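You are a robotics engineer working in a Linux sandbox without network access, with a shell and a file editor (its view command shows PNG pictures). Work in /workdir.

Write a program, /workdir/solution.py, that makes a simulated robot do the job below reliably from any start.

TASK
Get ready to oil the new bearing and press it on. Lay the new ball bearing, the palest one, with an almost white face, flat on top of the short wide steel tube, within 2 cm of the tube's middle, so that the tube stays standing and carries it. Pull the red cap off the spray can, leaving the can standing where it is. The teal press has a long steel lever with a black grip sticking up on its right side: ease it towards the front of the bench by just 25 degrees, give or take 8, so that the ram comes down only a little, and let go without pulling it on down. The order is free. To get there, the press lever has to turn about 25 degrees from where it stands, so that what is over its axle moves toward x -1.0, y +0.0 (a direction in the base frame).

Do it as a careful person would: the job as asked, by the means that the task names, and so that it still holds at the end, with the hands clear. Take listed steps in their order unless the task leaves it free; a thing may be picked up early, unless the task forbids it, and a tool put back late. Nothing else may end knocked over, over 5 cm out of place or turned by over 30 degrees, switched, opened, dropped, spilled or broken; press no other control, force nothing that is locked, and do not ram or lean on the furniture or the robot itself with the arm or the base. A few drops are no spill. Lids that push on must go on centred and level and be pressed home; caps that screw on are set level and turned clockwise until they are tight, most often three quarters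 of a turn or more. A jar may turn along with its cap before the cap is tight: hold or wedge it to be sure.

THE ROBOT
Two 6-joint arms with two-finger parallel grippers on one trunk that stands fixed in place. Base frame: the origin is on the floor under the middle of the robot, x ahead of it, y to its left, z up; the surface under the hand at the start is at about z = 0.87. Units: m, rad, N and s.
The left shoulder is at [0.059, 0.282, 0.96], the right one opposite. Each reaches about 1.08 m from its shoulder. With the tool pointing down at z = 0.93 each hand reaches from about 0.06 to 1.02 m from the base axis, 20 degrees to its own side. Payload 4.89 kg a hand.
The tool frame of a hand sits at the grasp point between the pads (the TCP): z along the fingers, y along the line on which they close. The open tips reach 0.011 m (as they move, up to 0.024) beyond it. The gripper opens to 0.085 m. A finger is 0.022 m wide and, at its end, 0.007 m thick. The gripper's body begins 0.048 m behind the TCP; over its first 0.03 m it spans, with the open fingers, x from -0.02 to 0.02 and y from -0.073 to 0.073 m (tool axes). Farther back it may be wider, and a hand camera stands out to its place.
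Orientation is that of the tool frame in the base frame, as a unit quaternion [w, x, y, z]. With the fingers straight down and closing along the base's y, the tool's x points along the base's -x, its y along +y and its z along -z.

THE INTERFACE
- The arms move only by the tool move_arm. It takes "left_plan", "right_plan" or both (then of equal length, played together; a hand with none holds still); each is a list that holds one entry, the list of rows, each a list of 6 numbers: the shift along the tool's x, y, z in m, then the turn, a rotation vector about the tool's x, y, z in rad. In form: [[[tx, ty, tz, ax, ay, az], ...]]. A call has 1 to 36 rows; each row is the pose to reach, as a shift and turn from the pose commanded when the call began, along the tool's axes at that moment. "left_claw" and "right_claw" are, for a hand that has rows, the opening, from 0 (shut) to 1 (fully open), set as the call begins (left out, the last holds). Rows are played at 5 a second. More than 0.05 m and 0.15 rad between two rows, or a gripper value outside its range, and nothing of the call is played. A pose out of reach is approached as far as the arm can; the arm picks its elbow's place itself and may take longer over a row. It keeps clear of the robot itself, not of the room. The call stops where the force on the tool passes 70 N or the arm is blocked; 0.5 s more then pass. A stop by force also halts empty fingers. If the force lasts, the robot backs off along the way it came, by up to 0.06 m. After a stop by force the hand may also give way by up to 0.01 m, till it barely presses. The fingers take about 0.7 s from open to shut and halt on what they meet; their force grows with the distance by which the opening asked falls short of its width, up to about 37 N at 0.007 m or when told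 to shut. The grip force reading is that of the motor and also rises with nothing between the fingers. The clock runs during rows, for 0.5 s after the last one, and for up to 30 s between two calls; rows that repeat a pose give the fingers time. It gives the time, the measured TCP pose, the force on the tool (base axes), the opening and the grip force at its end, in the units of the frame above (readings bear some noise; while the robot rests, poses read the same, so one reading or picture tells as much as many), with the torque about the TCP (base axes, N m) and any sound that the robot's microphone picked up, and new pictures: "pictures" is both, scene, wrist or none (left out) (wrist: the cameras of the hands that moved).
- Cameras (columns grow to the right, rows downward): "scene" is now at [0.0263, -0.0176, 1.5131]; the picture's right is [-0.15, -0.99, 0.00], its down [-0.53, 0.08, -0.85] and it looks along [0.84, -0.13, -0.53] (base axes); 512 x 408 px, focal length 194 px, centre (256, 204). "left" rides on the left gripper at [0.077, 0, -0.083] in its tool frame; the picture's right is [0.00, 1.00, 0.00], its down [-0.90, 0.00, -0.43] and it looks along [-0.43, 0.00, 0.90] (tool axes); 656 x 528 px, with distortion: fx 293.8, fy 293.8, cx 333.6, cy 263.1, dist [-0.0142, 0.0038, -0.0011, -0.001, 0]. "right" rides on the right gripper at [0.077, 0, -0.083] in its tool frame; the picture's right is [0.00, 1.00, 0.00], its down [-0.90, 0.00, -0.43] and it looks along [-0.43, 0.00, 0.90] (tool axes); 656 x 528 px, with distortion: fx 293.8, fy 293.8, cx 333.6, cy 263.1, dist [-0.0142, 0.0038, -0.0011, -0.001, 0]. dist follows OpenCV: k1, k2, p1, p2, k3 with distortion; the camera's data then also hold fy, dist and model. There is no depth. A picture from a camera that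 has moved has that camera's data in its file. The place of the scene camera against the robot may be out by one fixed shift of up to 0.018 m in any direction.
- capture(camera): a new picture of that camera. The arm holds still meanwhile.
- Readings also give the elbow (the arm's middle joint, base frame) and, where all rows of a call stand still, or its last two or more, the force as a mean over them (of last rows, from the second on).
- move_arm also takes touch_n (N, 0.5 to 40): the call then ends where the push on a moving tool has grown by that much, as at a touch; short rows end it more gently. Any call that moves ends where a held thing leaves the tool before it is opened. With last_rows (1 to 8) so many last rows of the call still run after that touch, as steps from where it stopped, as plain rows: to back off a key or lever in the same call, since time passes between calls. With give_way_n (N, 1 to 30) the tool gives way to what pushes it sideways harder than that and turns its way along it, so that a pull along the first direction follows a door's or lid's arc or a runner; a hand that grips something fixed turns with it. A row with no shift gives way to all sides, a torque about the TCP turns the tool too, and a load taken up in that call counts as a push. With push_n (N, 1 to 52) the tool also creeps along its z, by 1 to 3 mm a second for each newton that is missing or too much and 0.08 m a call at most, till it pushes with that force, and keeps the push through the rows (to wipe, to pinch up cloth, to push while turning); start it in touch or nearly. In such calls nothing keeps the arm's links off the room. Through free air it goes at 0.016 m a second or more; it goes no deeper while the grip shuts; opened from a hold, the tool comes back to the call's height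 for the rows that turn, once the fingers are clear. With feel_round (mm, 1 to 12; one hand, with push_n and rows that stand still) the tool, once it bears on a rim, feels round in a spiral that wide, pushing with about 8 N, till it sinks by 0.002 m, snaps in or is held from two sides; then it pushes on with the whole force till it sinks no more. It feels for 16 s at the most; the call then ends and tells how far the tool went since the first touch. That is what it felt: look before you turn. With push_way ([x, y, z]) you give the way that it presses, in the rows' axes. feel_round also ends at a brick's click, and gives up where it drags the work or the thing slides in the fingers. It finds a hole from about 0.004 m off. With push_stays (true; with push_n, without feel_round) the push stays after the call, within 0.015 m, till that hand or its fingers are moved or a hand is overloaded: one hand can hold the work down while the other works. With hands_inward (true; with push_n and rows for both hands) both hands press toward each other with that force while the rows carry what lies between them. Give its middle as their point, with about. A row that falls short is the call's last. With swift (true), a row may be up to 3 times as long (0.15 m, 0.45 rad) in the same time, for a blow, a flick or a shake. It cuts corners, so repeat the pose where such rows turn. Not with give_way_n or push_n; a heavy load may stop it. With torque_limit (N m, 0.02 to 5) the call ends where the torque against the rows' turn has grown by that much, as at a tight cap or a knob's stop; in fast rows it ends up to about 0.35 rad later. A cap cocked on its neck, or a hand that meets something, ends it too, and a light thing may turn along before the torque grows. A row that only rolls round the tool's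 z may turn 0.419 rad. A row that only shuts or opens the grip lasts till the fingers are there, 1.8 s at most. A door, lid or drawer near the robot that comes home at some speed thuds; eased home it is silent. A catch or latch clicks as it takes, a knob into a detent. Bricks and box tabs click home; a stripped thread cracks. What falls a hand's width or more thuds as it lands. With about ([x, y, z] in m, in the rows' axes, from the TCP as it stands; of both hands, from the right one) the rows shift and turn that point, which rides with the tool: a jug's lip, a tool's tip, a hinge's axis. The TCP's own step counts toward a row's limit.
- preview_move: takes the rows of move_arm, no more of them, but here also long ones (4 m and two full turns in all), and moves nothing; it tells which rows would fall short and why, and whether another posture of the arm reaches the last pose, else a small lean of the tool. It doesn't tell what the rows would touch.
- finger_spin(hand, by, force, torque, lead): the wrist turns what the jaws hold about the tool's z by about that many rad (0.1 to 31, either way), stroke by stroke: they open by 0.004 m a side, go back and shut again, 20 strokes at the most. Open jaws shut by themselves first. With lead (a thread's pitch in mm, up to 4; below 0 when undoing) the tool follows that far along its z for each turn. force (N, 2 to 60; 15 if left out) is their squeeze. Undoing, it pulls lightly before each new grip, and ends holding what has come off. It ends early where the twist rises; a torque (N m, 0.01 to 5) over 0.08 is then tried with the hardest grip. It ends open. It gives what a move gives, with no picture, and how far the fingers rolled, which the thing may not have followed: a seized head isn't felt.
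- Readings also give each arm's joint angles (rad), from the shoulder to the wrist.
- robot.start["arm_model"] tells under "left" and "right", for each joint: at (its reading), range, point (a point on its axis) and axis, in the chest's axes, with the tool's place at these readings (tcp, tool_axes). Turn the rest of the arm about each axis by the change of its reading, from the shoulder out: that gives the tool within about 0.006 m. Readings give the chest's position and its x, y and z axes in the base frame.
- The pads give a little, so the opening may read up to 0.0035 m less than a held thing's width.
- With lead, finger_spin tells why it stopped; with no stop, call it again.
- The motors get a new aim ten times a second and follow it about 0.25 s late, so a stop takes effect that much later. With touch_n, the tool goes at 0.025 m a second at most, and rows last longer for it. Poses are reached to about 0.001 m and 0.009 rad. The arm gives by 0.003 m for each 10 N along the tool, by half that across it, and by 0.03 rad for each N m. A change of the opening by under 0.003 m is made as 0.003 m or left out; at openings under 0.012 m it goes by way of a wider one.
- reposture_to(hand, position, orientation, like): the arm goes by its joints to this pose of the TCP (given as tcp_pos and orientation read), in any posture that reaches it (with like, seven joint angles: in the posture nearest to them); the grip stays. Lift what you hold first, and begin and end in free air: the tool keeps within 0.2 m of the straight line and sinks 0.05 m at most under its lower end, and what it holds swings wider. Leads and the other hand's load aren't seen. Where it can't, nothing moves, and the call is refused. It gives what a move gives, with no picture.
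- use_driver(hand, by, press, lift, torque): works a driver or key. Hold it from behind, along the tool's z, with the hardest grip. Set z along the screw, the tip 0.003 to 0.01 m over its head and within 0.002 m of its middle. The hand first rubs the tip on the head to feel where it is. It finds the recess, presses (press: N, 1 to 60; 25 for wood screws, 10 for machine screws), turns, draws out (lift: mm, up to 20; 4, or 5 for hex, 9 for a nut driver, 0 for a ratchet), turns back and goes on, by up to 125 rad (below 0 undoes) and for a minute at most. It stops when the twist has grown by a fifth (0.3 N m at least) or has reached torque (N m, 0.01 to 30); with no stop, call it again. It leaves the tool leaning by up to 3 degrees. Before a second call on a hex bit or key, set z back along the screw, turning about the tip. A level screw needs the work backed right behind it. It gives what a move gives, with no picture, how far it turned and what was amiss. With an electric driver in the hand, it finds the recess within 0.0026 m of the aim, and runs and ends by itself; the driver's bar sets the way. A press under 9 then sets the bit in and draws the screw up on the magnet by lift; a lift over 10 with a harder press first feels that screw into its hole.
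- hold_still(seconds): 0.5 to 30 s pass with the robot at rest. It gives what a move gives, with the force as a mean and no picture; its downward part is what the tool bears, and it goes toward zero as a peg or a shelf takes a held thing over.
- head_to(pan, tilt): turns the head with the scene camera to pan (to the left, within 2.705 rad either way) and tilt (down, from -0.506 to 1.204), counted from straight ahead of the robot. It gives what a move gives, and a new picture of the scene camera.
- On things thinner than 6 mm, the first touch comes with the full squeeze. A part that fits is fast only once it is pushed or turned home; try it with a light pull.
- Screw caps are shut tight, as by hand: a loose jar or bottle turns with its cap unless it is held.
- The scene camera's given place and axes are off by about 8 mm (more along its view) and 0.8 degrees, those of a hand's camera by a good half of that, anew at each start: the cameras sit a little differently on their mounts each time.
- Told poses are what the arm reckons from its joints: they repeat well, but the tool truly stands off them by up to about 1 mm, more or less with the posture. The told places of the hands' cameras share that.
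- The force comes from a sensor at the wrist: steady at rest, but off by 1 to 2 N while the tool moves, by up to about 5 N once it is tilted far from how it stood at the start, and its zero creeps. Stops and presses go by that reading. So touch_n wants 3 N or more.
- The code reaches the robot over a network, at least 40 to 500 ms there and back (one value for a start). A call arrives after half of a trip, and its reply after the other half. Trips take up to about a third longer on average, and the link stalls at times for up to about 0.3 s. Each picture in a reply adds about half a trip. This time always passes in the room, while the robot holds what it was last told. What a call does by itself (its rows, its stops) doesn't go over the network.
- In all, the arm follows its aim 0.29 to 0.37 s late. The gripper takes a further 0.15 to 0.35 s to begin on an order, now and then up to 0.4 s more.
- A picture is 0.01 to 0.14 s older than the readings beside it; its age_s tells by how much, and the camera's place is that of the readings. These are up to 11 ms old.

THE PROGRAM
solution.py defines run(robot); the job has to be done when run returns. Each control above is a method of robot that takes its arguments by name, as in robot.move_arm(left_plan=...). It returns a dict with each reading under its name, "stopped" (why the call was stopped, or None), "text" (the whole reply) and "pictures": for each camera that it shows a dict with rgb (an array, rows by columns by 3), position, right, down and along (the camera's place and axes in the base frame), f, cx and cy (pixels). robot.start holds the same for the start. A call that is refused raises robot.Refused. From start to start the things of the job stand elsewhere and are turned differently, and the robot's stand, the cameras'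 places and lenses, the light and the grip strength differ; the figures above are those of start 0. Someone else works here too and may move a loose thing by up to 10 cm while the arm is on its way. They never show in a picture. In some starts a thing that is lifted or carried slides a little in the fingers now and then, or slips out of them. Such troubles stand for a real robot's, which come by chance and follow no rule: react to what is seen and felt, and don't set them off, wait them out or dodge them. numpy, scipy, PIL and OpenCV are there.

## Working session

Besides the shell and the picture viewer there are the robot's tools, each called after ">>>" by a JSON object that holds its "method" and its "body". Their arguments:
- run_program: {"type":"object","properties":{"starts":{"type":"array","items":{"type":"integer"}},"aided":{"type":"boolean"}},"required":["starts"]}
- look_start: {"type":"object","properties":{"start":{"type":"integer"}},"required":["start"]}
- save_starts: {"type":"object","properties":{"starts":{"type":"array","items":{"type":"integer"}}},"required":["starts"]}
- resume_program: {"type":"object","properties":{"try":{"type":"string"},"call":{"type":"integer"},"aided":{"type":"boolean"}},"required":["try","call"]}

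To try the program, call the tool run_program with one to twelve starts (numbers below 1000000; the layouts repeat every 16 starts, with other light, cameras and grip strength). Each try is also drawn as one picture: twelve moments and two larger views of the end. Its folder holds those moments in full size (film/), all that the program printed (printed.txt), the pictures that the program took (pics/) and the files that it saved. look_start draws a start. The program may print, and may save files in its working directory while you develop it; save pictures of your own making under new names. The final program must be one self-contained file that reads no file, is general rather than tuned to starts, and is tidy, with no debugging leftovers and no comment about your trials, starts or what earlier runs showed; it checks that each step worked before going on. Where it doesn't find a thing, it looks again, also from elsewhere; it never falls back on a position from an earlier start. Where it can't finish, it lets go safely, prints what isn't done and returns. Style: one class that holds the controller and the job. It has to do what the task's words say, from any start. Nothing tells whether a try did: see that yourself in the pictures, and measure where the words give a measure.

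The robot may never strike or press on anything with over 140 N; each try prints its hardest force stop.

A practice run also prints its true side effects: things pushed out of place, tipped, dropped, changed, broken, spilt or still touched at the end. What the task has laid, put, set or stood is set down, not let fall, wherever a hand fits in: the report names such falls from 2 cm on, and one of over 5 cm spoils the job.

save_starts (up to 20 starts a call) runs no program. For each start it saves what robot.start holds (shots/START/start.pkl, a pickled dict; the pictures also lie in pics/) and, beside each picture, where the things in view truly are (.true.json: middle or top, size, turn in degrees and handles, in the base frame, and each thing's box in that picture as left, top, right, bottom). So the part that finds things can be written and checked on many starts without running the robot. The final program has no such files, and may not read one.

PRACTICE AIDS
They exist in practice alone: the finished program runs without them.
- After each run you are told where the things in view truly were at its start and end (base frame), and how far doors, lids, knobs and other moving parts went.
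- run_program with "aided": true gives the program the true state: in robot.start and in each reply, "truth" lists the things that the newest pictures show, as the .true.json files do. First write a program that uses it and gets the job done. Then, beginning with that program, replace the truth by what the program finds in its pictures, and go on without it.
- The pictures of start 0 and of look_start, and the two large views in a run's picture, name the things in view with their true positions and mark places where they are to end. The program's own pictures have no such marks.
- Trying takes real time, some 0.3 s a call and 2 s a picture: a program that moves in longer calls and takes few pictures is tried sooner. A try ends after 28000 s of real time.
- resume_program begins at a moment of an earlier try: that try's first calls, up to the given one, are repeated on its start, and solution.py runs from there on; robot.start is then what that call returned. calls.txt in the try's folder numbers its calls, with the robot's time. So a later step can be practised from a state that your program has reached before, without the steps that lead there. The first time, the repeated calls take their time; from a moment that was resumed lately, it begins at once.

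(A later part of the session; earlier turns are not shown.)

View /workdir/dev/a.png

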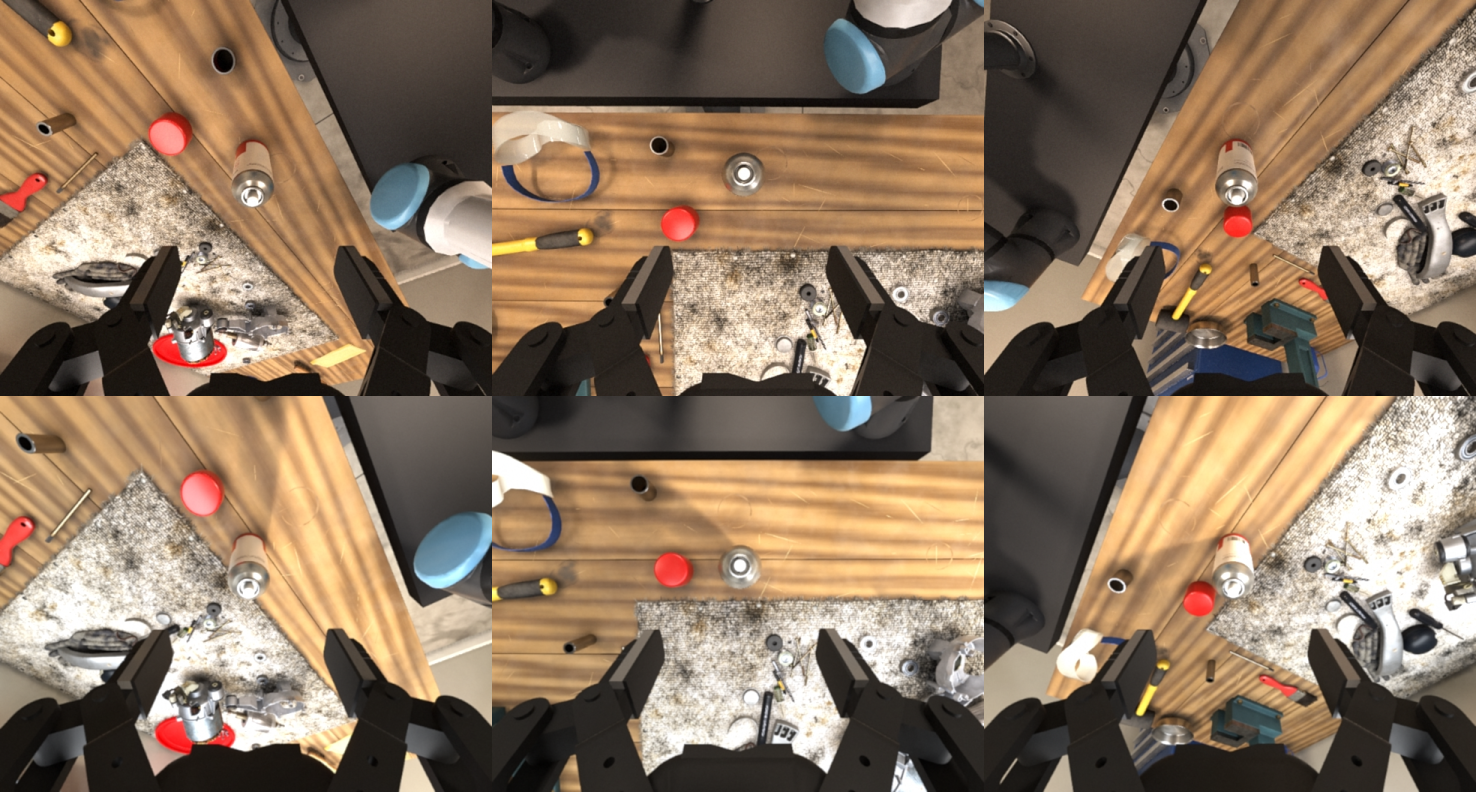

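```bash
cd /workdir/runs && for n in 33 36; do echo == $n; grep -v '^   view' 007_start$n/log.txt | grep -A4 "right_claw.: 0.0}" | head -5 | cut -c1-420; done; grep -E 'teal|grip_in' 007_start42/log.txt | cut -c1-200; grep -h teal 007_start*/log.txt | cut -c1-90; grep -h bearing_in_hand 007_start*/log.txt | cut -d'>' -f2 | tr '\n' ' '; grep -h -B3 -A1 RAISED 007_start40/log.txt | grep -v view.*left | grep -E 'confirm|rings|find' | cut -c1-220; grep -E 'find_new' 007_start40/log.txt
```

```text
== 33
54.0 r n1 {'right_claw': 0.0} [0.348, 0.0951, 1.0273] F [0.1, -5.6, 3.9] [-0.2, -0.2, 0.0] gap 0.0646 43.6  
56.8 r n11  [0.3481, 0.0953, 1.0443] F [0.3, -5.2, 4.0] [-0.1, 0.2, -1.0] gap 0.0646 43.2  ['heard: pop']
61.3 r n19  [0.4376, -0.0263, 0.9282] F [-0.3, -5.3, 3.8] [-0.4, -0.2, -0.3] gap 0.057 41.6  
62.3 l n6 {'touch_n': 3} [0.3496, 0.1, 0.9604] F [0.1, -5.9, 3.9] [-0.1, -0.5, -0.4] gap 0.0656 43.4 stopped in row 2 (left hand): the force on the tool changed by as much as was asked; the commanded pose now lies on the row's line, as far along as the tool got 
   TEXT time: 62.3 | left_tcp_pos: [0.3496, 0.1, 0.9604] | left_orientation: [0.308, 0.691, 0.484, -0.44] | left_ft_force: [0.1, -5.9, 3.9] | left_moment: [0.74, -0.11, -0.15] | left_finger_gap: 0.0656 | left_grip_force: 43.4 | left_joint angles: [-0.056, -0.033, 0.0, 2.321, 1.587,
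== 36
71.8 r n1 {'right_claw': 0.0} [0.4383, 0.112, 1.0288] F [-8.3, 2.2, 0.3] [0.1, -0.3, -1.0] gap 0.0649 35.3  
75.1 r n11  [0.4374, 0.1124, 1.0454] F [-8.3, 1.5, 2.6] [-1.1, -0.9, -0.8] gap 0.0649 35.9  ['heard: pop']
78.4 r n19  [0.4384, -0.0155, 1.0432] F [-8.1, 1.6, 3.0] [-0.1, -1.3, -0.5] gap 0.0363 2.2 stopped in row 12 (right hand): the held thing left the tool; the commanded pose is now the measured one ['heard: thud']
   TEXT time: 78.4 | left_tcp_pos: [0.4401, 0.1167, 0.9623] | left_orientation: [0.309, 0.691, 0.485, -0.439] | left_ft_force: [-8.1, 1.6, 3.0] | left_moment: [-0.03, -0.5, 1.08] | left_finger_gap: 0.0651 | left_grip_force: 35.2 | left_joint angles: [-0.082, 0.159, 0.0, 2.1, 1.532,
79.8 l n6 {'touch_n': 3} [0.4401, 0.1167, 0.9623] F [-7.5, 1.7, 0.8] [-0.2, -1.0, -0.1] gap 0.0651 35.6 stopped in row 2 (left hand): the force on the tool changed by as much as was asked; the commanded pose now lies on the row's line, as far along as the tool got 
121.7 teal_column [[view22 view23]] -> [ 0.88 -0.37  0.  ]
127.4 grip_in [[view24 view25] [ 0.88   -0.37    1.5005]] -> [[ 0.9133 -0.4278  1.5082] 0.3450]
155.7 grip_in [[view26 view27] [ 0.8038 -0.4278  1.5222]] -> [[ 0.8082 -0.4278  1.5185] -0.0768]
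99.5 teal_column [[view19 view20]] -> [ 0.88 -0.32  0.  ]
106.3 teal_column [[view19 view20]] -> [ 0.88 -0.31  0.  ]
123.7 teal_column [[view19 view20]] -> [ 0.89 -0.36  0.  ]
117.8 teal_column [[view19 view20]] -> [ 0.89 -0.37  0.  ]
113.4 teal_column [[view19 view20]] -> [ 0.93 -0.37  0.  ]
113.1 teal_column [[view19 view20]] -> [ 0.89 -0.37  0.  ]
106.3 teal_column [[view19 view20]] -> [ 0.88 -0.32  0.  ]
102.6 teal_column [[view19 view20]] -> [ 0.88 -0.32  0.  ]
121.7 teal_column [[view22 view23]] -> [ 0.88 -0.37  0.  ]
99.9 teal_column [[view19 view20]] -> [ 0.88 -0.32  0.  ]
107.0 teal_column [[view19 view20]] -> [ 0.9  -0.32  0.  ]
103.4 teal_column [[view19 view20]] -> [ 0.91 -0.37  0.  ]
 [ 0.0001 -0.0002 -0.025 ]  [ 0.001   0.0012 -0.023 ]  [ 0.0015  0.0011 -0.025 ]  [ 0.0001 -0.0001 -0.023 ]  [ 0.0004  0.0012 -0.023 ]  [-0.0011 -0.0009 -0.021 ]  [ 0.0011  0.0018 -0.025 ]  [ 0.0003 -0.0009 -0.023 ]  [-0.0005  0.0015 -0.025 ]  [ 0.001   0.0013 -0.027 ]  [-0.0004  0.0003 -0.023 ] 357.4 confirm [view55 bearing [0.4908 0.0447 0.8855] 0.0200] -> [0.4905 0.0451 0.8855]
359.3 confirm [view56 bearing [0.4905 0.0451 0.8855] 0.0080] RAISED RuntimeError('the bearing is no longer where it was')
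167.7 find_new_bearing [] -> [0.5885 0.4189 0.8874]
229.2 find_new_bearing [] -> [0.494  0.0607 0.886 ]
289.9 find_new_bearing [] -> [0.4891 0.0459 0.8856]
348.9 find_new_bearing [] -> [0.4908 0.0447 0.8855]
388.5 find_new_bearing [] -> [0.4909 0.0445 0.8858]
```

```bash
cd /workdir && ls . src dev && cat dev/build.sh && cat src/00_head.py src/10_arms.py src/20_cams.py
```

```text
.:
dev
pics
runs
shots
solution.py
src
start0

dev:
a.png
b.png
base.py
build.sh
c.png
cal.pkl
cal0.py
dbg.py
e1.py
e2.py
e3.py
k2.py
kin.py
mont.py
off.py
sc0.png
sc1.png
summ.py
t1.py
t2.py
t3.py
t4.py
t5.py
t6.py
t7.py
v1.py
v2.py
v3.py
vis0.py

src:
00_head.py
10_arms.py
20_cams.py
30_rings.py
35_press.py
37_room.py
50_job.py
#!/bin/bash
cd /workdir
if [ "$1" = final ]; then cat src/*.py > solution.py; else cat src/*.py dev/dbg.py > solution.py; fi
python -m pyflakes solution.py 2>/dev/null; python -c "import ast;ast.parse(open('solution.py').read())"; wc -l solution.py
"""Pulls the cap off the spray can, eases the press lever and lays the new bearing on the wide tube.

A pose of a hand is written as a spot: x, y, z of the TCP, then yaw and tilt in degrees. At tilt 0 the
fingers point straight down; tilt tips them toward the direction yaw, with the camera behind and below them.
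"""
from types import SimpleNamespace

import cv2
import numpy as np
from scipy.optimize import least_squares
from scipy.spatial.transform import Rotation

HANDS = ("left", "right")
UP = np.array([0.0, 0.0, 1.0])
ATTEMPTS = 5

# The hand, in its tool frame (m).
FULL_GAP = 0.085
CAMERA = np.array([0.077, 0.0, -0.083])
SIGHT = np.array([-0.33, 0.0, 0.944])  # a line of sight that passes well clear of the fingers
HAND_BALLS = (  # x, y, z and radius of balls that cover the hand behind its fingers
    (0, 0.054, -0.048, 0.025), (0, -0.054, -0.048, 0.025), (0, 0.054, -0.078, 0.025), (0, -0.054, -0.078, 0.025),
    (0, 0.018, -0.072, 0.028), (0, -0.018, -0.072, 0.028), (0.082, 0, -0.1, 0.025), (0.05, 0, -0.1, 0.02),
    (-0.04, 0, -0.1, 0.023), (0, 0, -0.125, 0.042), (0, 0, -0.17, 0.042), (0, 0, -0.22, 0.042), (0, 0, -0.27, 0.042))
PICK_GAP, PICK_REACH = 0.055, 0.021  # opening for the bearing, and how far the tips then reach past the TCP

# Where the hands wait and begin to look, and the slants (yaw, tilt) from which they look at a place.
PARKED = {"left": (0.42, 0.5, 1.22, 0, 0), "right": (0.42, -0.52, 1.22, 0, 0)}
AREA = {"left": (0.62, 0.36), "right": (0.52, -0.04)}
SLANTS = ((55, 8), (0, -22), (-55, 8))
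OVERHEAD = 0.25  # height of the TCP over the bench at which the hand clears all loose things

# Sizes of the parts (m).
CLOTH = 0.007
BEARING_RADIUS, BEARING_HEIGHT = 0.0175, 0.011
TUBE_RADIUS, TUBE_HEIGHT = 0.017, 0.04
CAN_RADIUS, CAN_HEIGHT, CAP_HEIGHT, NOZZLE_HEIGHT = 0.033, 0.176, 0.046, 0.163
GRIP_RADIUS, GRIP_LENGTH, GRIP_HEIGHT, LEVER_LENGTH = 0.013, 0.11, 0.63, 0.255
LEVER_TURN = np.radians(25)

# Round things seen from above: their shade at some radii (mm) in one layer of the picture, the
# height of a side wall that looks like the top (m), and the least score that counts as a find.
BEARING = SimpleNamespace(name="bearing", layer="blue", radii=(6.5, 8.5, 10, 11, 14, 15, 16.3, 17.5, 19),
                          shades=(0.3, 1, 0.75, 0.9, 0.9, 0.63, 0.88, 0.58, 0.45), wall=0, least=0.63)
TUBE = SimpleNamespace(name="tube", layer="blue", radii=(12.7, 14.5, 16.2, 17.8, 21),
                       shades=(0, 1, 1, 0.6, 0.6), wall=0, least=0.7)
CAP = SimpleNamespace(name="cap", layer="red", radii=(30, 35, 43), shades=(1, 0, 0), wall=CAP_HEIGHT, least=0.8)


class BenchJob:
    """The controller of both arms and their cameras, and the three steps of the job."""

    def __init__(self, robot):
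        self.robot = robot
        self.reading = robot.start
        self.carrying = dict.fromkeys(HANDS, False)
        self.mount = {hand: np.zeros(6) for hand in HANDS}  # shift and turn of each camera from its told place
        self.views = {hand: [self.view(hand, robot.start["pictures"][hand])] for hand in HANDS}
        self.bench = 0.87
        self.can = self.tube = self.loose_cap = None  # the middles of their tops, as last seen
        self.cap_pulled = False
        self.axle = self.lever_goal = self.grip = None
        self.bearing_lead = np.array(AREA["left"])  # where the new bearing is to be looked for
        self.old_bearings = []

    # ------------------------------------------------------------------ arms

    def pose(self, hand):
        w, x, y, z = self.reading[hand + "_orientation"]
        return np.array(self.reading[hand + "_tcp_pos"]), Rotation.from_quat([x, y, z, w]).as_matrix()

    def place(self, hand):
        """The spot at which a hand is."""
        position, axes = self.pose(hand)
        yaw = np.arctan2(-axes[0, 1], axes[1, 1])
        tilt = np.arctan2(axes[:2, 2] @ (np.cos(yaw), np.sin(yaw)), -axes[2, 2])
        return np.r_[position, np.degrees([yaw, tilt])]

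    def gap(self, hand):
        return self.reading[hand + "_finger_gap"]

    def force(self, hand):
        return np.array(self.reading[hand + "_ft_force"])

    @staticmethod
    def axes(spots):
        """The tool's axes, as columns, at one or many spots."""
        yaw, tilt = np.moveaxis(np.radians(np.asarray(spots)[..., -2:]), -1, 0)
        side = np.stack([-np.sin(yaw), np.cos(yaw), 0 * yaw], -1)
        along = np.stack([np.cos(yaw) * np.sin(tilt), np.sin(yaw) * np.sin(tilt), -np.cos(tilt)], -1)
        return np.stack([np.cross(side, along), side, along], -1)

    @staticmethod
    def shifted(spot, shift):
        return spot + np.r_[shift, 0, 0]

    def aimed(self, target, yaw, tilt, distance):
        """The spot from which a hand's camera sees a target at that distance."""
        return np.r_[target - self.axes((yaw, tilt)) @ (CAMERA + distance * SIGHT), yaw, tilt]

    @staticmethod
    def path(corners, step):
        """Spots along straight lines from the first corner through the others, one for each row."""
        spots = []
        for start, end in zip(corners, corners[1:]):
            change = np.subtract(end, start)
            rows = int(max(np.linalg.norm(change[:3]) / step, np.hypot(*change[3:]) / 7)) + 1
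            spots.extend(start + change * row / rows for row in range(1, rows + 1))
        return np.array(spots)

    def move(self, ways, step=0.04, settle=2, slack=0.015, **options):
        """Takes hands through lists of spots. True if a touch that was asked for ended the move."""
        paths = {hand: self.path([self.place(hand), *spots], step) for hand, spots in ways.items()}
        count = max(map(len, paths.values())) + settle
        for first in range(0, count, 36):
            plans = {}
            for hand, path in paths.items():
                position, axes = self.pose(hand)
                spots = path[np.minimum(np.arange(first, min(first + 36, count)), len(path) - 1)]
                turns = Rotation.from_matrix(axes.T @ self.axes(spots)).as_rotvec()
                plans[hand + "_plan"] = [np.c_[(spots[:, :3] - position) @ axes, turns].tolist()]
            self.reading = self.robot.move_arm(**plans, **options)
            stopped = self.reading["stopped"]
            for hand in HANDS:
                if self.carrying[hand] and self.gap(hand) < self.carrying[hand] - 0.006:
                    self.carrying[hand] = False
                    raise RuntimeError(f"what the {hand} hand carried has slipped out")
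            if stopped and "touch_n" in options:
                return True
            if stopped:
                raise RuntimeError(f"the arm was stopped: {stopped}")
        for hand, path in paths.items():
            miss = self.place(hand) - path[-1]
            if np.linalg.norm(miss[:3]) + 0.15 * np.radians(np.hypot(*miss[3:])) > slack:
                raise RuntimeError(f"the {hand} hand does not get to {path[-1].round(2)}")
        return False

    def go(self, hand, *spots, **options):
        return self.move({hand: spots}, **options)

    def feel(self, hand, spot, newtons):
        """Goes slowly toward a spot; True if the hand touched something on the way."""
        return self.go(hand, spot, step=0.003, settle=0, touch_n=newtons)

    def fingers(self, hand, gap):
        """Opens or shuts a hand where it is."""
        self.reading = self.robot.move_arm(**{hand + "_plan": [[[0.0] * 6]], hand + "_claw": min(gap / FULL_GAP, 1.0)})

    def grasp(self, hand, width, name):
        self.fingers(hand, 0)
        if abs(self.gap(hand) - width) > 0.005:
            raise RuntimeError(f"the fingers missed the {name}: their gap is {self.gap(hand):.3f} m")

    def release(self, hand):
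        self.carrying[hand] = False
        self.fingers(hand, self.gap(hand) + 0.019)

    def set_down(self, hand):
        """Lowers what a hand carries until it rests on something, and lets go."""
        spot = self.place(hand)
        spot[2] = self.bench + 0.012
        self.feel(hand, spot, 3)
        self.release(hand)

    def withdraw(self, hand):
        """Lets go safely, backs out along the fingers, rises and parks the hand."""
        if self.carrying[hand]:
            self.set_down(hand)
        elif self.reading[hand + "_grip_force"] > 5:
            self.release(hand)
        spot = self.place(hand)
        way = []
        if spot[2] < self.bench + OVERHEAD or spot[4] > 80:
            back = self.shifted(spot, -0.12 * self.axes(spot)[:, 2])
            way = [back, self.shifted(back, UP * max(self.bench + OVERHEAD + 0.03 - back[2], 0))]
        if np.abs(spot - PARKED[hand]).max() > 1 or np.linalg.norm(spot[:3] - PARKED[hand][:3]) > 0.02:
            self.go(hand, *way, PARKED[hand], settle=0)
        if self.gap(hand) < FULL_GAP - 0.003:
            self.fingers(hand, FULL_GAP)

    def balls(self, spots, gap, load=0.0):
        """Centres and radii of balls that cover a hand at some spots, with a load of that radius."""
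        tips = [(0, side * (gap / 2 + 0.006), z, 0.013) for side in (1, -1) for z in (0.011, -0.012)]
        balls = np.array([*HAND_BALLS, *tips, (0, 0, 0.01, load)])
        return spots[..., None, :3] + balls[:, :3] @ np.swapaxes(self.axes(spots), -1, -2), balls[:, 3]

    def clearance(self, spots, posts, gap, load=0.0):
        """The least distance of a hand along a path from upright posts (x, y, top, radius)."""
        centres, radii = self.balls(spots, gap, load)
        least = np.full(spots.shape[:-2], 1.0)
        for x, y, top, radius in posts:
            beside, above = np.hypot(centres[..., 0] - x, centres[..., 1] - y) - radius, centres[..., 2] - top
            distance = np.where(above > 0, np.hypot(np.maximum(beside, 0), above), beside) - radii
            least = np.minimum(least, distance.min((-2, -1)))
        return least

    # ------------------------------------------------------------------ cameras

    def view(self, hand, picture):
        """A picture of a hand's camera with all that is needed to measure in it."""
        r, g, b = np.float32(picture["rgb"]).transpose(2, 0, 1)
        redness = np.minimum(r - 2 * g + b, r - g) / (r + g + b + 30)
        return self.mounted(SimpleNamespace(
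            hand=hand, tool=self.pose(hand), gap=self.gap(hand), rgb=np.float32(picture["rgb"]),
            layers={"blue": np.sqrt(b + 4), "red": 60 * np.clip(redness, 0.04, 0.16)},
            f=picture["f"], middle=np.array([picture["cx"], picture["cy"]]),
            dist=np.array(picture.get("dist", np.zeros(5)), float), told_at=np.array(picture["position"], float),
            told_axes=np.array([picture[axis] for axis in ("right", "down", "along")], float)))

    def look(self, hand):
        return self.view(hand, self.robot.capture(camera=hand)["pictures"][hand])

    def look_from(self, hand, spots):
        views = []
        for spot in spots:
            self.go(hand, spot, slack=0.15)
            views.append(self.look(hand))
        return views

    def search(self, hand, centre, z):
        """Yields sets of views of the bench from several sides: about centre first, then about other places."""
        for shift in ((0, 0), (-0.08, 0.12), (-0.08, -0.12), (0.1, 0)):
            target = np.r_[np.clip(np.add(centre[:2], shift), (0.3, -0.2), (0.7, 0.55)), z]
            self.views[hand] = self.look_from(hand, [self.aimed(target, *slant, 0.36) for slant in SLANTS])
            yield self.views[hand], target

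    def mounted(self, view):
        """Sets the camera's true place in a view and marks the pixels that its own hand leaves free."""
        error = self.mount[view.hand]
        view.at = view.told_at + error[:3] @ view.told_axes
        view.axes = Rotation.from_rotvec(error[3:]).as_matrix() @ view.told_axes
        view.free = np.ones(view.rgb.shape[:2], np.uint8)
        pad = view.gap / 2
        slices = ((0.013, pad - 0.002, pad + 0.016, 0.026), (0.022, pad - 0.006, pad + 0.04, -0.03), (0.022, 0.01, 0.08, -0.07))
        for side in (1, -1):
            self.hide(view, [(a * x, side * y, z) for x, *ys, z in slices for y in ys for a in (1, -1)])
        self.hide(view, [(x, y, z) for x in (-0.024, 0.024) for y in (-0.05, 0.05) for z in (-0.046, -0.07)])
        return view

    def hide(self, view, corners):
        """Marks the pixels behind a solid with these corners (tool frame) as not free."""
        position, axes = view.tool
        outline = self.project(view, position + np.array(corners) @ axes.T)
        cv2.fillConvexPoly(view.free, cv2.convexHull(outline.astype(np.int32)), 0)

    @staticmethod
    def project(view, points):
        """Pixels of points; those far outside the field of view land far outside the picture."""
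        local = (points - view.at) @ view.axes.T
        depth = np.maximum(local[..., 2], 1e-4)
        x, y = np.clip(local[..., 0] / depth, -5, 5), np.clip(local[..., 1] / depth, -5, 5)
        k1, k2, p1, p2, _ = view.dist
        r2 = np.minimum(x * x + y * y, 4)
        gain = 1 + k1 * r2 + k2 * r2 * r2
        bent = np.stack([x * gain + 2 * p1 * x * y + p2 * (r2 + 2 * x * x),
                         y * gain + 2 * p2 * x * y + p1 * (r2 + 2 * y * y)], -1)
        return view.f * bent + view.middle

    @staticmethod
    def rays(view, pixels):
        plane = cv2.undistortPoints(((np.reshape(pixels, (-1, 1, 2)) - view.middle) / view.f), np.eye(3), view.dist)
        rays = np.c_[plane[:, 0], np.ones(len(plane))] @ view.axes
        return rays / np.linalg.norm(rays, axis=1, keepdims=True)

    @staticmethod
    def meet(origins, rays):
        """The point nearest to all rays, and its greatest distance from one of them."""
        across = [np.eye(3) - np.outer(ray, ray) / (ray @ ray) for ray in rays]
        point = np.linalg.lstsq(sum(across), sum(a @ o for a, o in zip(across, origins)), rcond=None)[0]
        return point, max(np.linalg.norm(a @ (point - o)) for a, o in zip(across, origins))

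    @staticmethod
    def grid(centre, half, z, step):
        ticks = np.arange(-round(half / step), round(half / step) + 1) * step
        return np.stack(np.broadcast_arrays(centre[0] + ticks[:, None], centre[1] + ticks[None, :], z), -1)

    def sample(self, view, points, image=None):
        """What a view (or an image made from it) shows at a 2-D array of points, and which of them it sees."""
        pixels = self.project(view, points).astype(np.float32)
        values = cv2.remap(np.float32(view.rgb if image is None else image), pixels, None, cv2.INTER_LINEAR)
        return values, cv2.remap(view.free, pixels, None, cv2.INTER_NEAREST) > 0

    @staticmethod
    def summit(scores, i, j):
        """The peak of a score map at cell i, j to a fraction of a cell."""
        def shift(before, here, after):
            return np.clip((after - before) / max(2 * (2 * here - before - after), 1e-9), -0.5, 0.5)
        if not (0 < i < len(scores) - 1 and 0 < j < scores.shape[1] - 1):
            return np.array([i, j], float)
        return np.array([i + shift(*scores[i - 1:i + 2, j]), j + shift(*scores[i, j - 1:j + 2])])

    def shared_spots(self, views, centre):
        """Spots of the bench that two views both show: the views' numbers and the spot as each places it."""
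        step, patch, reach = 0.0012, 10, 14
        points = self.grid(centre, 0.3, self.bench + CLOTH, step)
        plans = []
        for view in views:
            colour, seen = self.sample(view, points)
            grey = cv2.GaussianBlur(colour.mean(2), (0, 0), 1)
            grain = grey - cv2.GaussianBlur(grey, (0, 0), 8)
            grain /= np.sqrt(cv2.GaussianBlur(grain * grain, (0, 0), 12)) + 3
            inner = cv2.erode(np.uint8(seen), np.ones((25, 25), np.uint8))
            inner[:patch + reach] = inner[-patch - reach:] = inner[:, :patch + reach] = inner[:, -patch - reach:] = 0
            plans.append((grain, inner))
        spots = []
        for a, (grain, inner) in enumerate(plans):
            for b, (other, other_inner) in enumerate(plans[:a]):
                corners = cv2.goodFeaturesToTrack(grain, 300, 0.1, 10, mask=inner & other_inner, blockSize=9)
                for j, i in [] if corners is None else corners[:, 0].astype(int):
                    wide = patch + reach
                    scores = cv2.matchTemplate(other[i - wide:i + wide + 1, j - wide:j + wide + 1],
                                               grain[i - patch:i + patch + 1, j - patch:j + patch + 1],
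                                               cv2.TM_CCOEFF_NORMED)
                    _, best, _, (n, m) = cv2.minMaxLoc(scores)
                    shift = self.summit(scores, m, n) - reach
                    scores[max(m - 3, 0):m + 4, max(n - 3, 0):n + 4] = 0
                    if best > max(0.7, scores.max() + 0.15) and np.abs(shift).max() < reach:
                        spots.append((a, b, points[i, j], points[i, j] + step * np.r_[shift, 0]))
        return spots

    def calibrate(self, views, centre):
        """Finds how a hand's camera sits on its mount; gives the height of the cloth that it saw."""
        spots = self.shared_spots(views, centre)
        if len(spots) < 60:
            raise RuntimeError("too little of the bench is seen to set up the cameras")
        first, second, here, there = map(np.array, zip(*spots))
        told_at, told_axes = np.array([v.told_at for v in views]), np.array([v.told_axes for v in views])

        def in_camera(numbers, points):
            local = np.array([views[n].axes @ (point - views[n].at) for n, point in zip(numbers, points)])
            return local / np.linalg.norm(local, axis=1, keepdims=True)
        local_a, local_b = in_camera(first, here), in_camera(second, there)

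        def rays(error):
            at, axes = told_at + error[:3] @ told_axes, Rotation.from_rotvec(error[3:]).as_matrix() @ told_axes
            a, b = np.einsum("ni,nij->nj", local_a, axes[first]), np.einsum("ni,nij->nj", local_b, axes[second])
            return at[first], at[second] - at[first], a, b, np.cross(a, b)

        def misses(error):
            _, base, _, _, normal = rays(error)
            gaps = (base * normal).sum(1) / np.linalg.norm(normal, axis=1)
            return np.r_[gaps / 0.0004, error[:3] / 0.00125, error[3:] / 0.002]

        error = np.zeros(6)
        for loss in ("soft_l1", "cauchy"):
            error = least_squares(misses, error, loss=loss, x_scale=0.005).x
        self.mount[views[0].hand] = error
        for view in views:
            self.mounted(view)
        origin, base, a, b, normal = rays(error)
        return np.median(origin[:, 2] + a[:, 2] * (np.cross(base, b) * normal).sum(1) / (normal * normal).sum(1))
```

```bash
cd /workdir && cat src/30_rings.py src/35_press.py src/37_room.py
```

```text
    # ------------------------------------------------------------------ finding round things

    def ring_scores(self, view, points, pattern, wall=0):
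        """How well a round pattern fits about each point of a level grid; NaN where it is hidden."""
        step = points[1, 0, 0] - points[0, 0, 0]
        lean = view.at - points.mean((0, 1))
        shrinks = lean[2] / (lean[2] + np.linspace(0, wall, 8))
        half = pattern.radii[-1] / 1000 + np.hypot(*lean[:2]) * (1 - shrinks[-1])
        offsets = self.grid((0, 0), half, 0, step)[..., :2]
        radius = 1000 * np.min([np.linalg.norm(offsets - lean[:2] * (1 - s), axis=2) / s for s in shrinks], 0)
        disc = np.float32(radius <= pattern.radii[-1])
        model = np.float32(np.interp(radius, pattern.radii, pattern.shades)) * disc
        shade, seen = self.sample(view, points, view.layers[pattern.layer])
        seen = np.float32(seen)

        def total(image, kernel):
            return cv2.filter2D(image, -1, kernel / disc.sum(), borderType=cv2.BORDER_CONSTANT)
        share = np.maximum(total(seen, disc), 1e-3)
        mean, model_mean = total(shade * seen, disc) / share, total(seen, model) / share
        spread = total(shade * shade * seen, disc) / share - mean ** 2
        model_spread = total(seen, model * model) / share - model_mean ** 2
        joint = total(shade * seen, model) / share - mean * model_mean
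        scores = joint / np.sqrt((np.maximum(spread, 0) + 0.2) * np.maximum(model_spread, 1e-3))
        return np.where(share > 0.75, scores, np.nan)

    def ring_near(self, view, guess, pattern, reach):
        """The best fit of a round pattern within reach of a guess and at its height: score and centre."""
        step = pattern.radii[-1] / 40000
        points = self.grid(guess, reach + pattern.radii[-1] / 1000 + pattern.wall + step, guess[2], step)
        scores = np.nan_to_num(self.ring_scores(view, points, pattern, pattern.wall), nan=-1)
        near = np.linalg.norm(points - guess, axis=2) <= reach
        cell = np.unravel_index(np.where(near, scores, -2).argmax(), scores.shape)
        return scores[cell], points[0, 0] + step * np.r_[self.summit(scores, *cell), 0]

    def rings(self, views, centre, half, z, pattern):
        """Round things with their tops near height z that two or more views agree on, the best first."""
        step = pattern.radii[-1] / 20000
        points = self.grid(centre, half, z, step)
        maps = [self.ring_scores(view, points, pattern) for view in views]
        slack = np.ones((7, 7), np.uint8)
        votes = np.sort([cv2.dilate(np.nan_to_num(scores), slack) for scores in maps], 0)[-3:].mean(0)
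        votes = cv2.GaussianBlur(votes, (0, 0), 1.5)
        found = []
        for _ in range(6):
            i, j = np.unravel_index(votes.argmax(), votes.shape)
            cv2.circle(votes, (int(j), int(i)), 25, -1, -1)
            fits = [(*self.ring_near(view, points[i, j], pattern, 7 * step), view.at) for view in views]
            fits = sorted((fit for fit in fits if fit[0] > pattern.least - 0.15), key=lambda fit: -fit[0])[:3]
            if len(fits) < 2:
                continue
            top, miss = self.meet([at for _, _, at in fits], [spot - at for _, spot, at in fits])
            score = np.mean([fit[0] for fit in fits[:2]])
            if score > pattern.least and miss < 3 * step and abs(top[2] - z) < 0.012:
                found.append(SimpleNamespace(top=top, score=score))
        return sorted(found, key=lambda ring: -ring.score)

    def confirm(self, view, pattern, guess, reach):
        """Where the top of a thing is now; it has to be within reach of where it was."""
        score, top = self.ring_near(view, guess, pattern, reach + 0.003)
        if score < pattern.least or np.linalg.norm(top - guess) > reach:
            raise RuntimeError(f"the {pattern.name} is no longer where it was")
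        return top

    def paleness(self, views, top):
        """The logarithm of the brightness of a bearing's face in each view; NaN where it is hidden."""
        turn = np.linspace(0, 2 * np.pi, 72, endpoint=False)
        face = np.linspace(0.0115, 0.014, 5)[:, None, None] * np.stack([np.cos(turn), np.sin(turn), 0 * turn], -1)
        shades = []
        for view in views:
            score, centre = self.ring_near(view, top, BEARING, 0.003)
            colour, seen = self.sample(view, centre + face)
            shades.append(np.log(colour.mean() + 1) if seen.all() and score > 0.35 else np.nan)
        return np.array(shades)

    # ------------------------------------------------------------------ finding the press and its lever

    def teal_column(self, views):
        """Where on the bench a tall teal thing stands, or None."""
        floor = self.grid((0.7, 0), 0.7, 0, 0.01)
        levels = self.bench + np.arange(0.02, 0.46, 0.02)
        teal, shown = np.zeros((2, len(levels), *floor.shape[:2]))
        for view in views:
            colour = cv2.GaussianBlur(view.rgb, (0, 0), 1)
            pale = colour[(colour.min(2) > 0.55 * colour.max(2)) & (colour.mean(2) > 60)]
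            if len(pale):
                colour /= np.median(pale / pale.mean(1, keepdims=True), 0)
            r, g, b = colour.transpose(2, 0, 1)
            paint = (g - r > 0.15 * g + 2) & (np.abs(b - g) < 0.8 * (g - r))
            for level, z in enumerate(levels):
                value, seen = self.sample(view, floor + z * UP, paint)
                teal[level] += value * seen
                shown[level] += seen
        height = cv2.GaussianBlur((np.maximum(teal - 1, 0) / np.maximum(shown - 1, 1)).sum(0), (0, 0), 1.5) * 0.02
        if height.max() < 0.06:
            return None
        return floor[np.unravel_index(height.argmax(), height.shape)]

    def dark_bars(self, view, distance):
        """The outlines of dark bars that would be as thick and long as the grip at about that distance."""
        width = 2 * GRIP_RADIUS * view.f / distance

        def shaped(image, operation, size):
            return cv2.morphologyEx(image, operation, cv2.getStructuringElement(cv2.MORPH_ELLIPSE, (int(size) | 1,) * 2))
        grey = cv2.GaussianBlur(view.rgb.mean(2), (0, 0), 0.7)
        dark = np.uint8(grey < 0.7 * shaped(grey, cv2.MORPH_CLOSE, 2.2 * width)) & view.free
        dark = shaped(shaped(dark, cv2.MORPH_CLOSE, 0.3 * width), cv2.MORPH_OPEN, 0.62 * width)
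        bars = []
        for outline in cv2.findContours(dark, cv2.RETR_EXTERNAL, cv2.CHAIN_APPROX_NONE)[0]:
            thick, long = sorted(cv2.minAreaRect(outline)[1])
            if 0.6 * width < thick < 1.7 * width and 2.3 * thick < long < 5.5 * thick:
                bars.append(np.float64(outline[:, 0]))
        return bars

    def grip_in(self, views, guess):
        """The middle of the lever's grip and how far it leans back from upright (rad), or None."""
        sightings = []
        for view in views:
            bars = [self.rays(view, bar) for bar in self.dark_bars(view, np.linalg.norm(guess - view.at))]
            sightings.append([(view.at, rays) for rays in bars])
        best = None
        for pair in ((a, b) for n, some in enumerate(sightings) for a in some for more in sightings[:n] for b in more):
            middle, miss = self.meet([at for at, _ in pair], [rays.mean(0) for _, rays in pair])
            if miss > 0.01 or np.linalg.norm(middle - guess) > 0.25:
                continue

            def off_outline(fit):
                axis = np.array([np.sin(fit[3]), 0, np.cos(fit[3])])
                gaps = []
                for at, rays in pair:
                    normal = np.cross(rays, axis)
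                    size = np.linalg.norm(normal, axis=1)
                    beside = normal @ (at - fit[:3]) / size
                    along = (np.cross(fit[:3] - at, rays) * normal).sum(1) / size ** 2
                    gaps.append(np.maximum(np.abs(beside) - fit[4], np.abs(along) - fit[5]))
                return np.concatenate(gaps)
            fit = least_squares(off_outline, [*middle, 0.1, GRIP_RADIUS, GRIP_LENGTH / 2], loss="soft_l1", f_scale=0.0005).x
            wrong = abs(fit[4] / GRIP_RADIUS - 1) + abs(2 * fit[5] / GRIP_LENGTH - 1) + np.abs(off_outline(fit)).mean() / 0.003
            if wrong < 0.7 and (best is None or wrong < best[0]):
                best = wrong, fit[:3], fit[3]
        return best and best[1:]

    # ------------------------------------------------------------------ finding room on the bench

    def bare_bench(self, views, centre, half):
        """A grid on the bench, where all views show wood in it, and where they agree on flat cloth."""
        points = self.grid(centre, half, self.bench + CLOTH, 0.0015)
        shown, wood, pairs, likeness = np.zeros((4, *points.shape[:2]))
        grains = []
        for view in views:
            colour, seen = self.sample(view, points)
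            if self.can is not None:
                seen &= ~self.behind_can(view, points)
            shade = np.log(cv2.GaussianBlur(colour, (0, 0), 1.5) + 5)
            warm, yellow = shade[..., 0] - shade[..., 1], shade[..., 1] - shade[..., 2]
            brown = seen & (warm > 0.1) & (warm < 0.7) & (warm + yellow > 0.4)
            if brown.mean() > 0.02:
                wood += (seen & (np.abs(warm - np.median(warm[brown])) < 0.1)
                         & (np.abs(yellow - np.median(yellow[brown])) < 0.18))
            shown += seen
            grey = np.log(colour.mean(2) + 20)
            grain = cv2.GaussianBlur(grey, (0, 0), 0.8) - cv2.GaussianBlur(grey, (0, 0), 2.5)
            grain *= seen / (np.sqrt(cv2.GaussianBlur(grain * grain, (0, 0), 1.5)) + 0.002)
            for other in grains:
                likeness += grain * other
                pairs += grain * other != 0
            grains.append(grain)
        flat = cv2.GaussianBlur(likeness, (0, 0), 3) > 0.35 * cv2.GaussianBlur(pairs, (0, 0), 3) + 0.01
        return points, (wood == shown) & (shown > 0), flat

    def behind_can(self, view, points):
        """Which points of the bench the can hides in a view."""
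        hidden = np.zeros(points.shape[:2], bool)
        for height in np.linspace(0, CAN_HEIGHT, 10):
            crossing = points + (view.at - points) * height / (view.at[2] - self.bench)
            hidden |= np.linalg.norm(crossing[..., :2] - self.can[:2], axis=2) < CAN_RADIUS + 0.005
        return hidden

    @staticmethod
    def room(points, bare):
        """A function that tells how far places (x, y) are from whatever is not bare in a grid."""
        step = points[1, 0, 0] - points[0, 0, 0]
        things = cv2.morphologyEx(np.uint8(~bare), cv2.MORPH_OPEN, np.ones((4, 4), np.uint8))
        things[[0, -1]] = things[:, [0, -1]] = 1
        distance = step * (cv2.distanceTransform(1 - things, cv2.DIST_L2, 5) - cv2.distanceTransform(things, cv2.DIST_L2, 5))

        def at(places):
            cells = np.clip(np.rint((places[..., :2] - points[0, 0, :2]) / step).astype(int), 0, len(points) - 1)
            return distance[cells[..., 0], cells[..., 1]]
        return at
```

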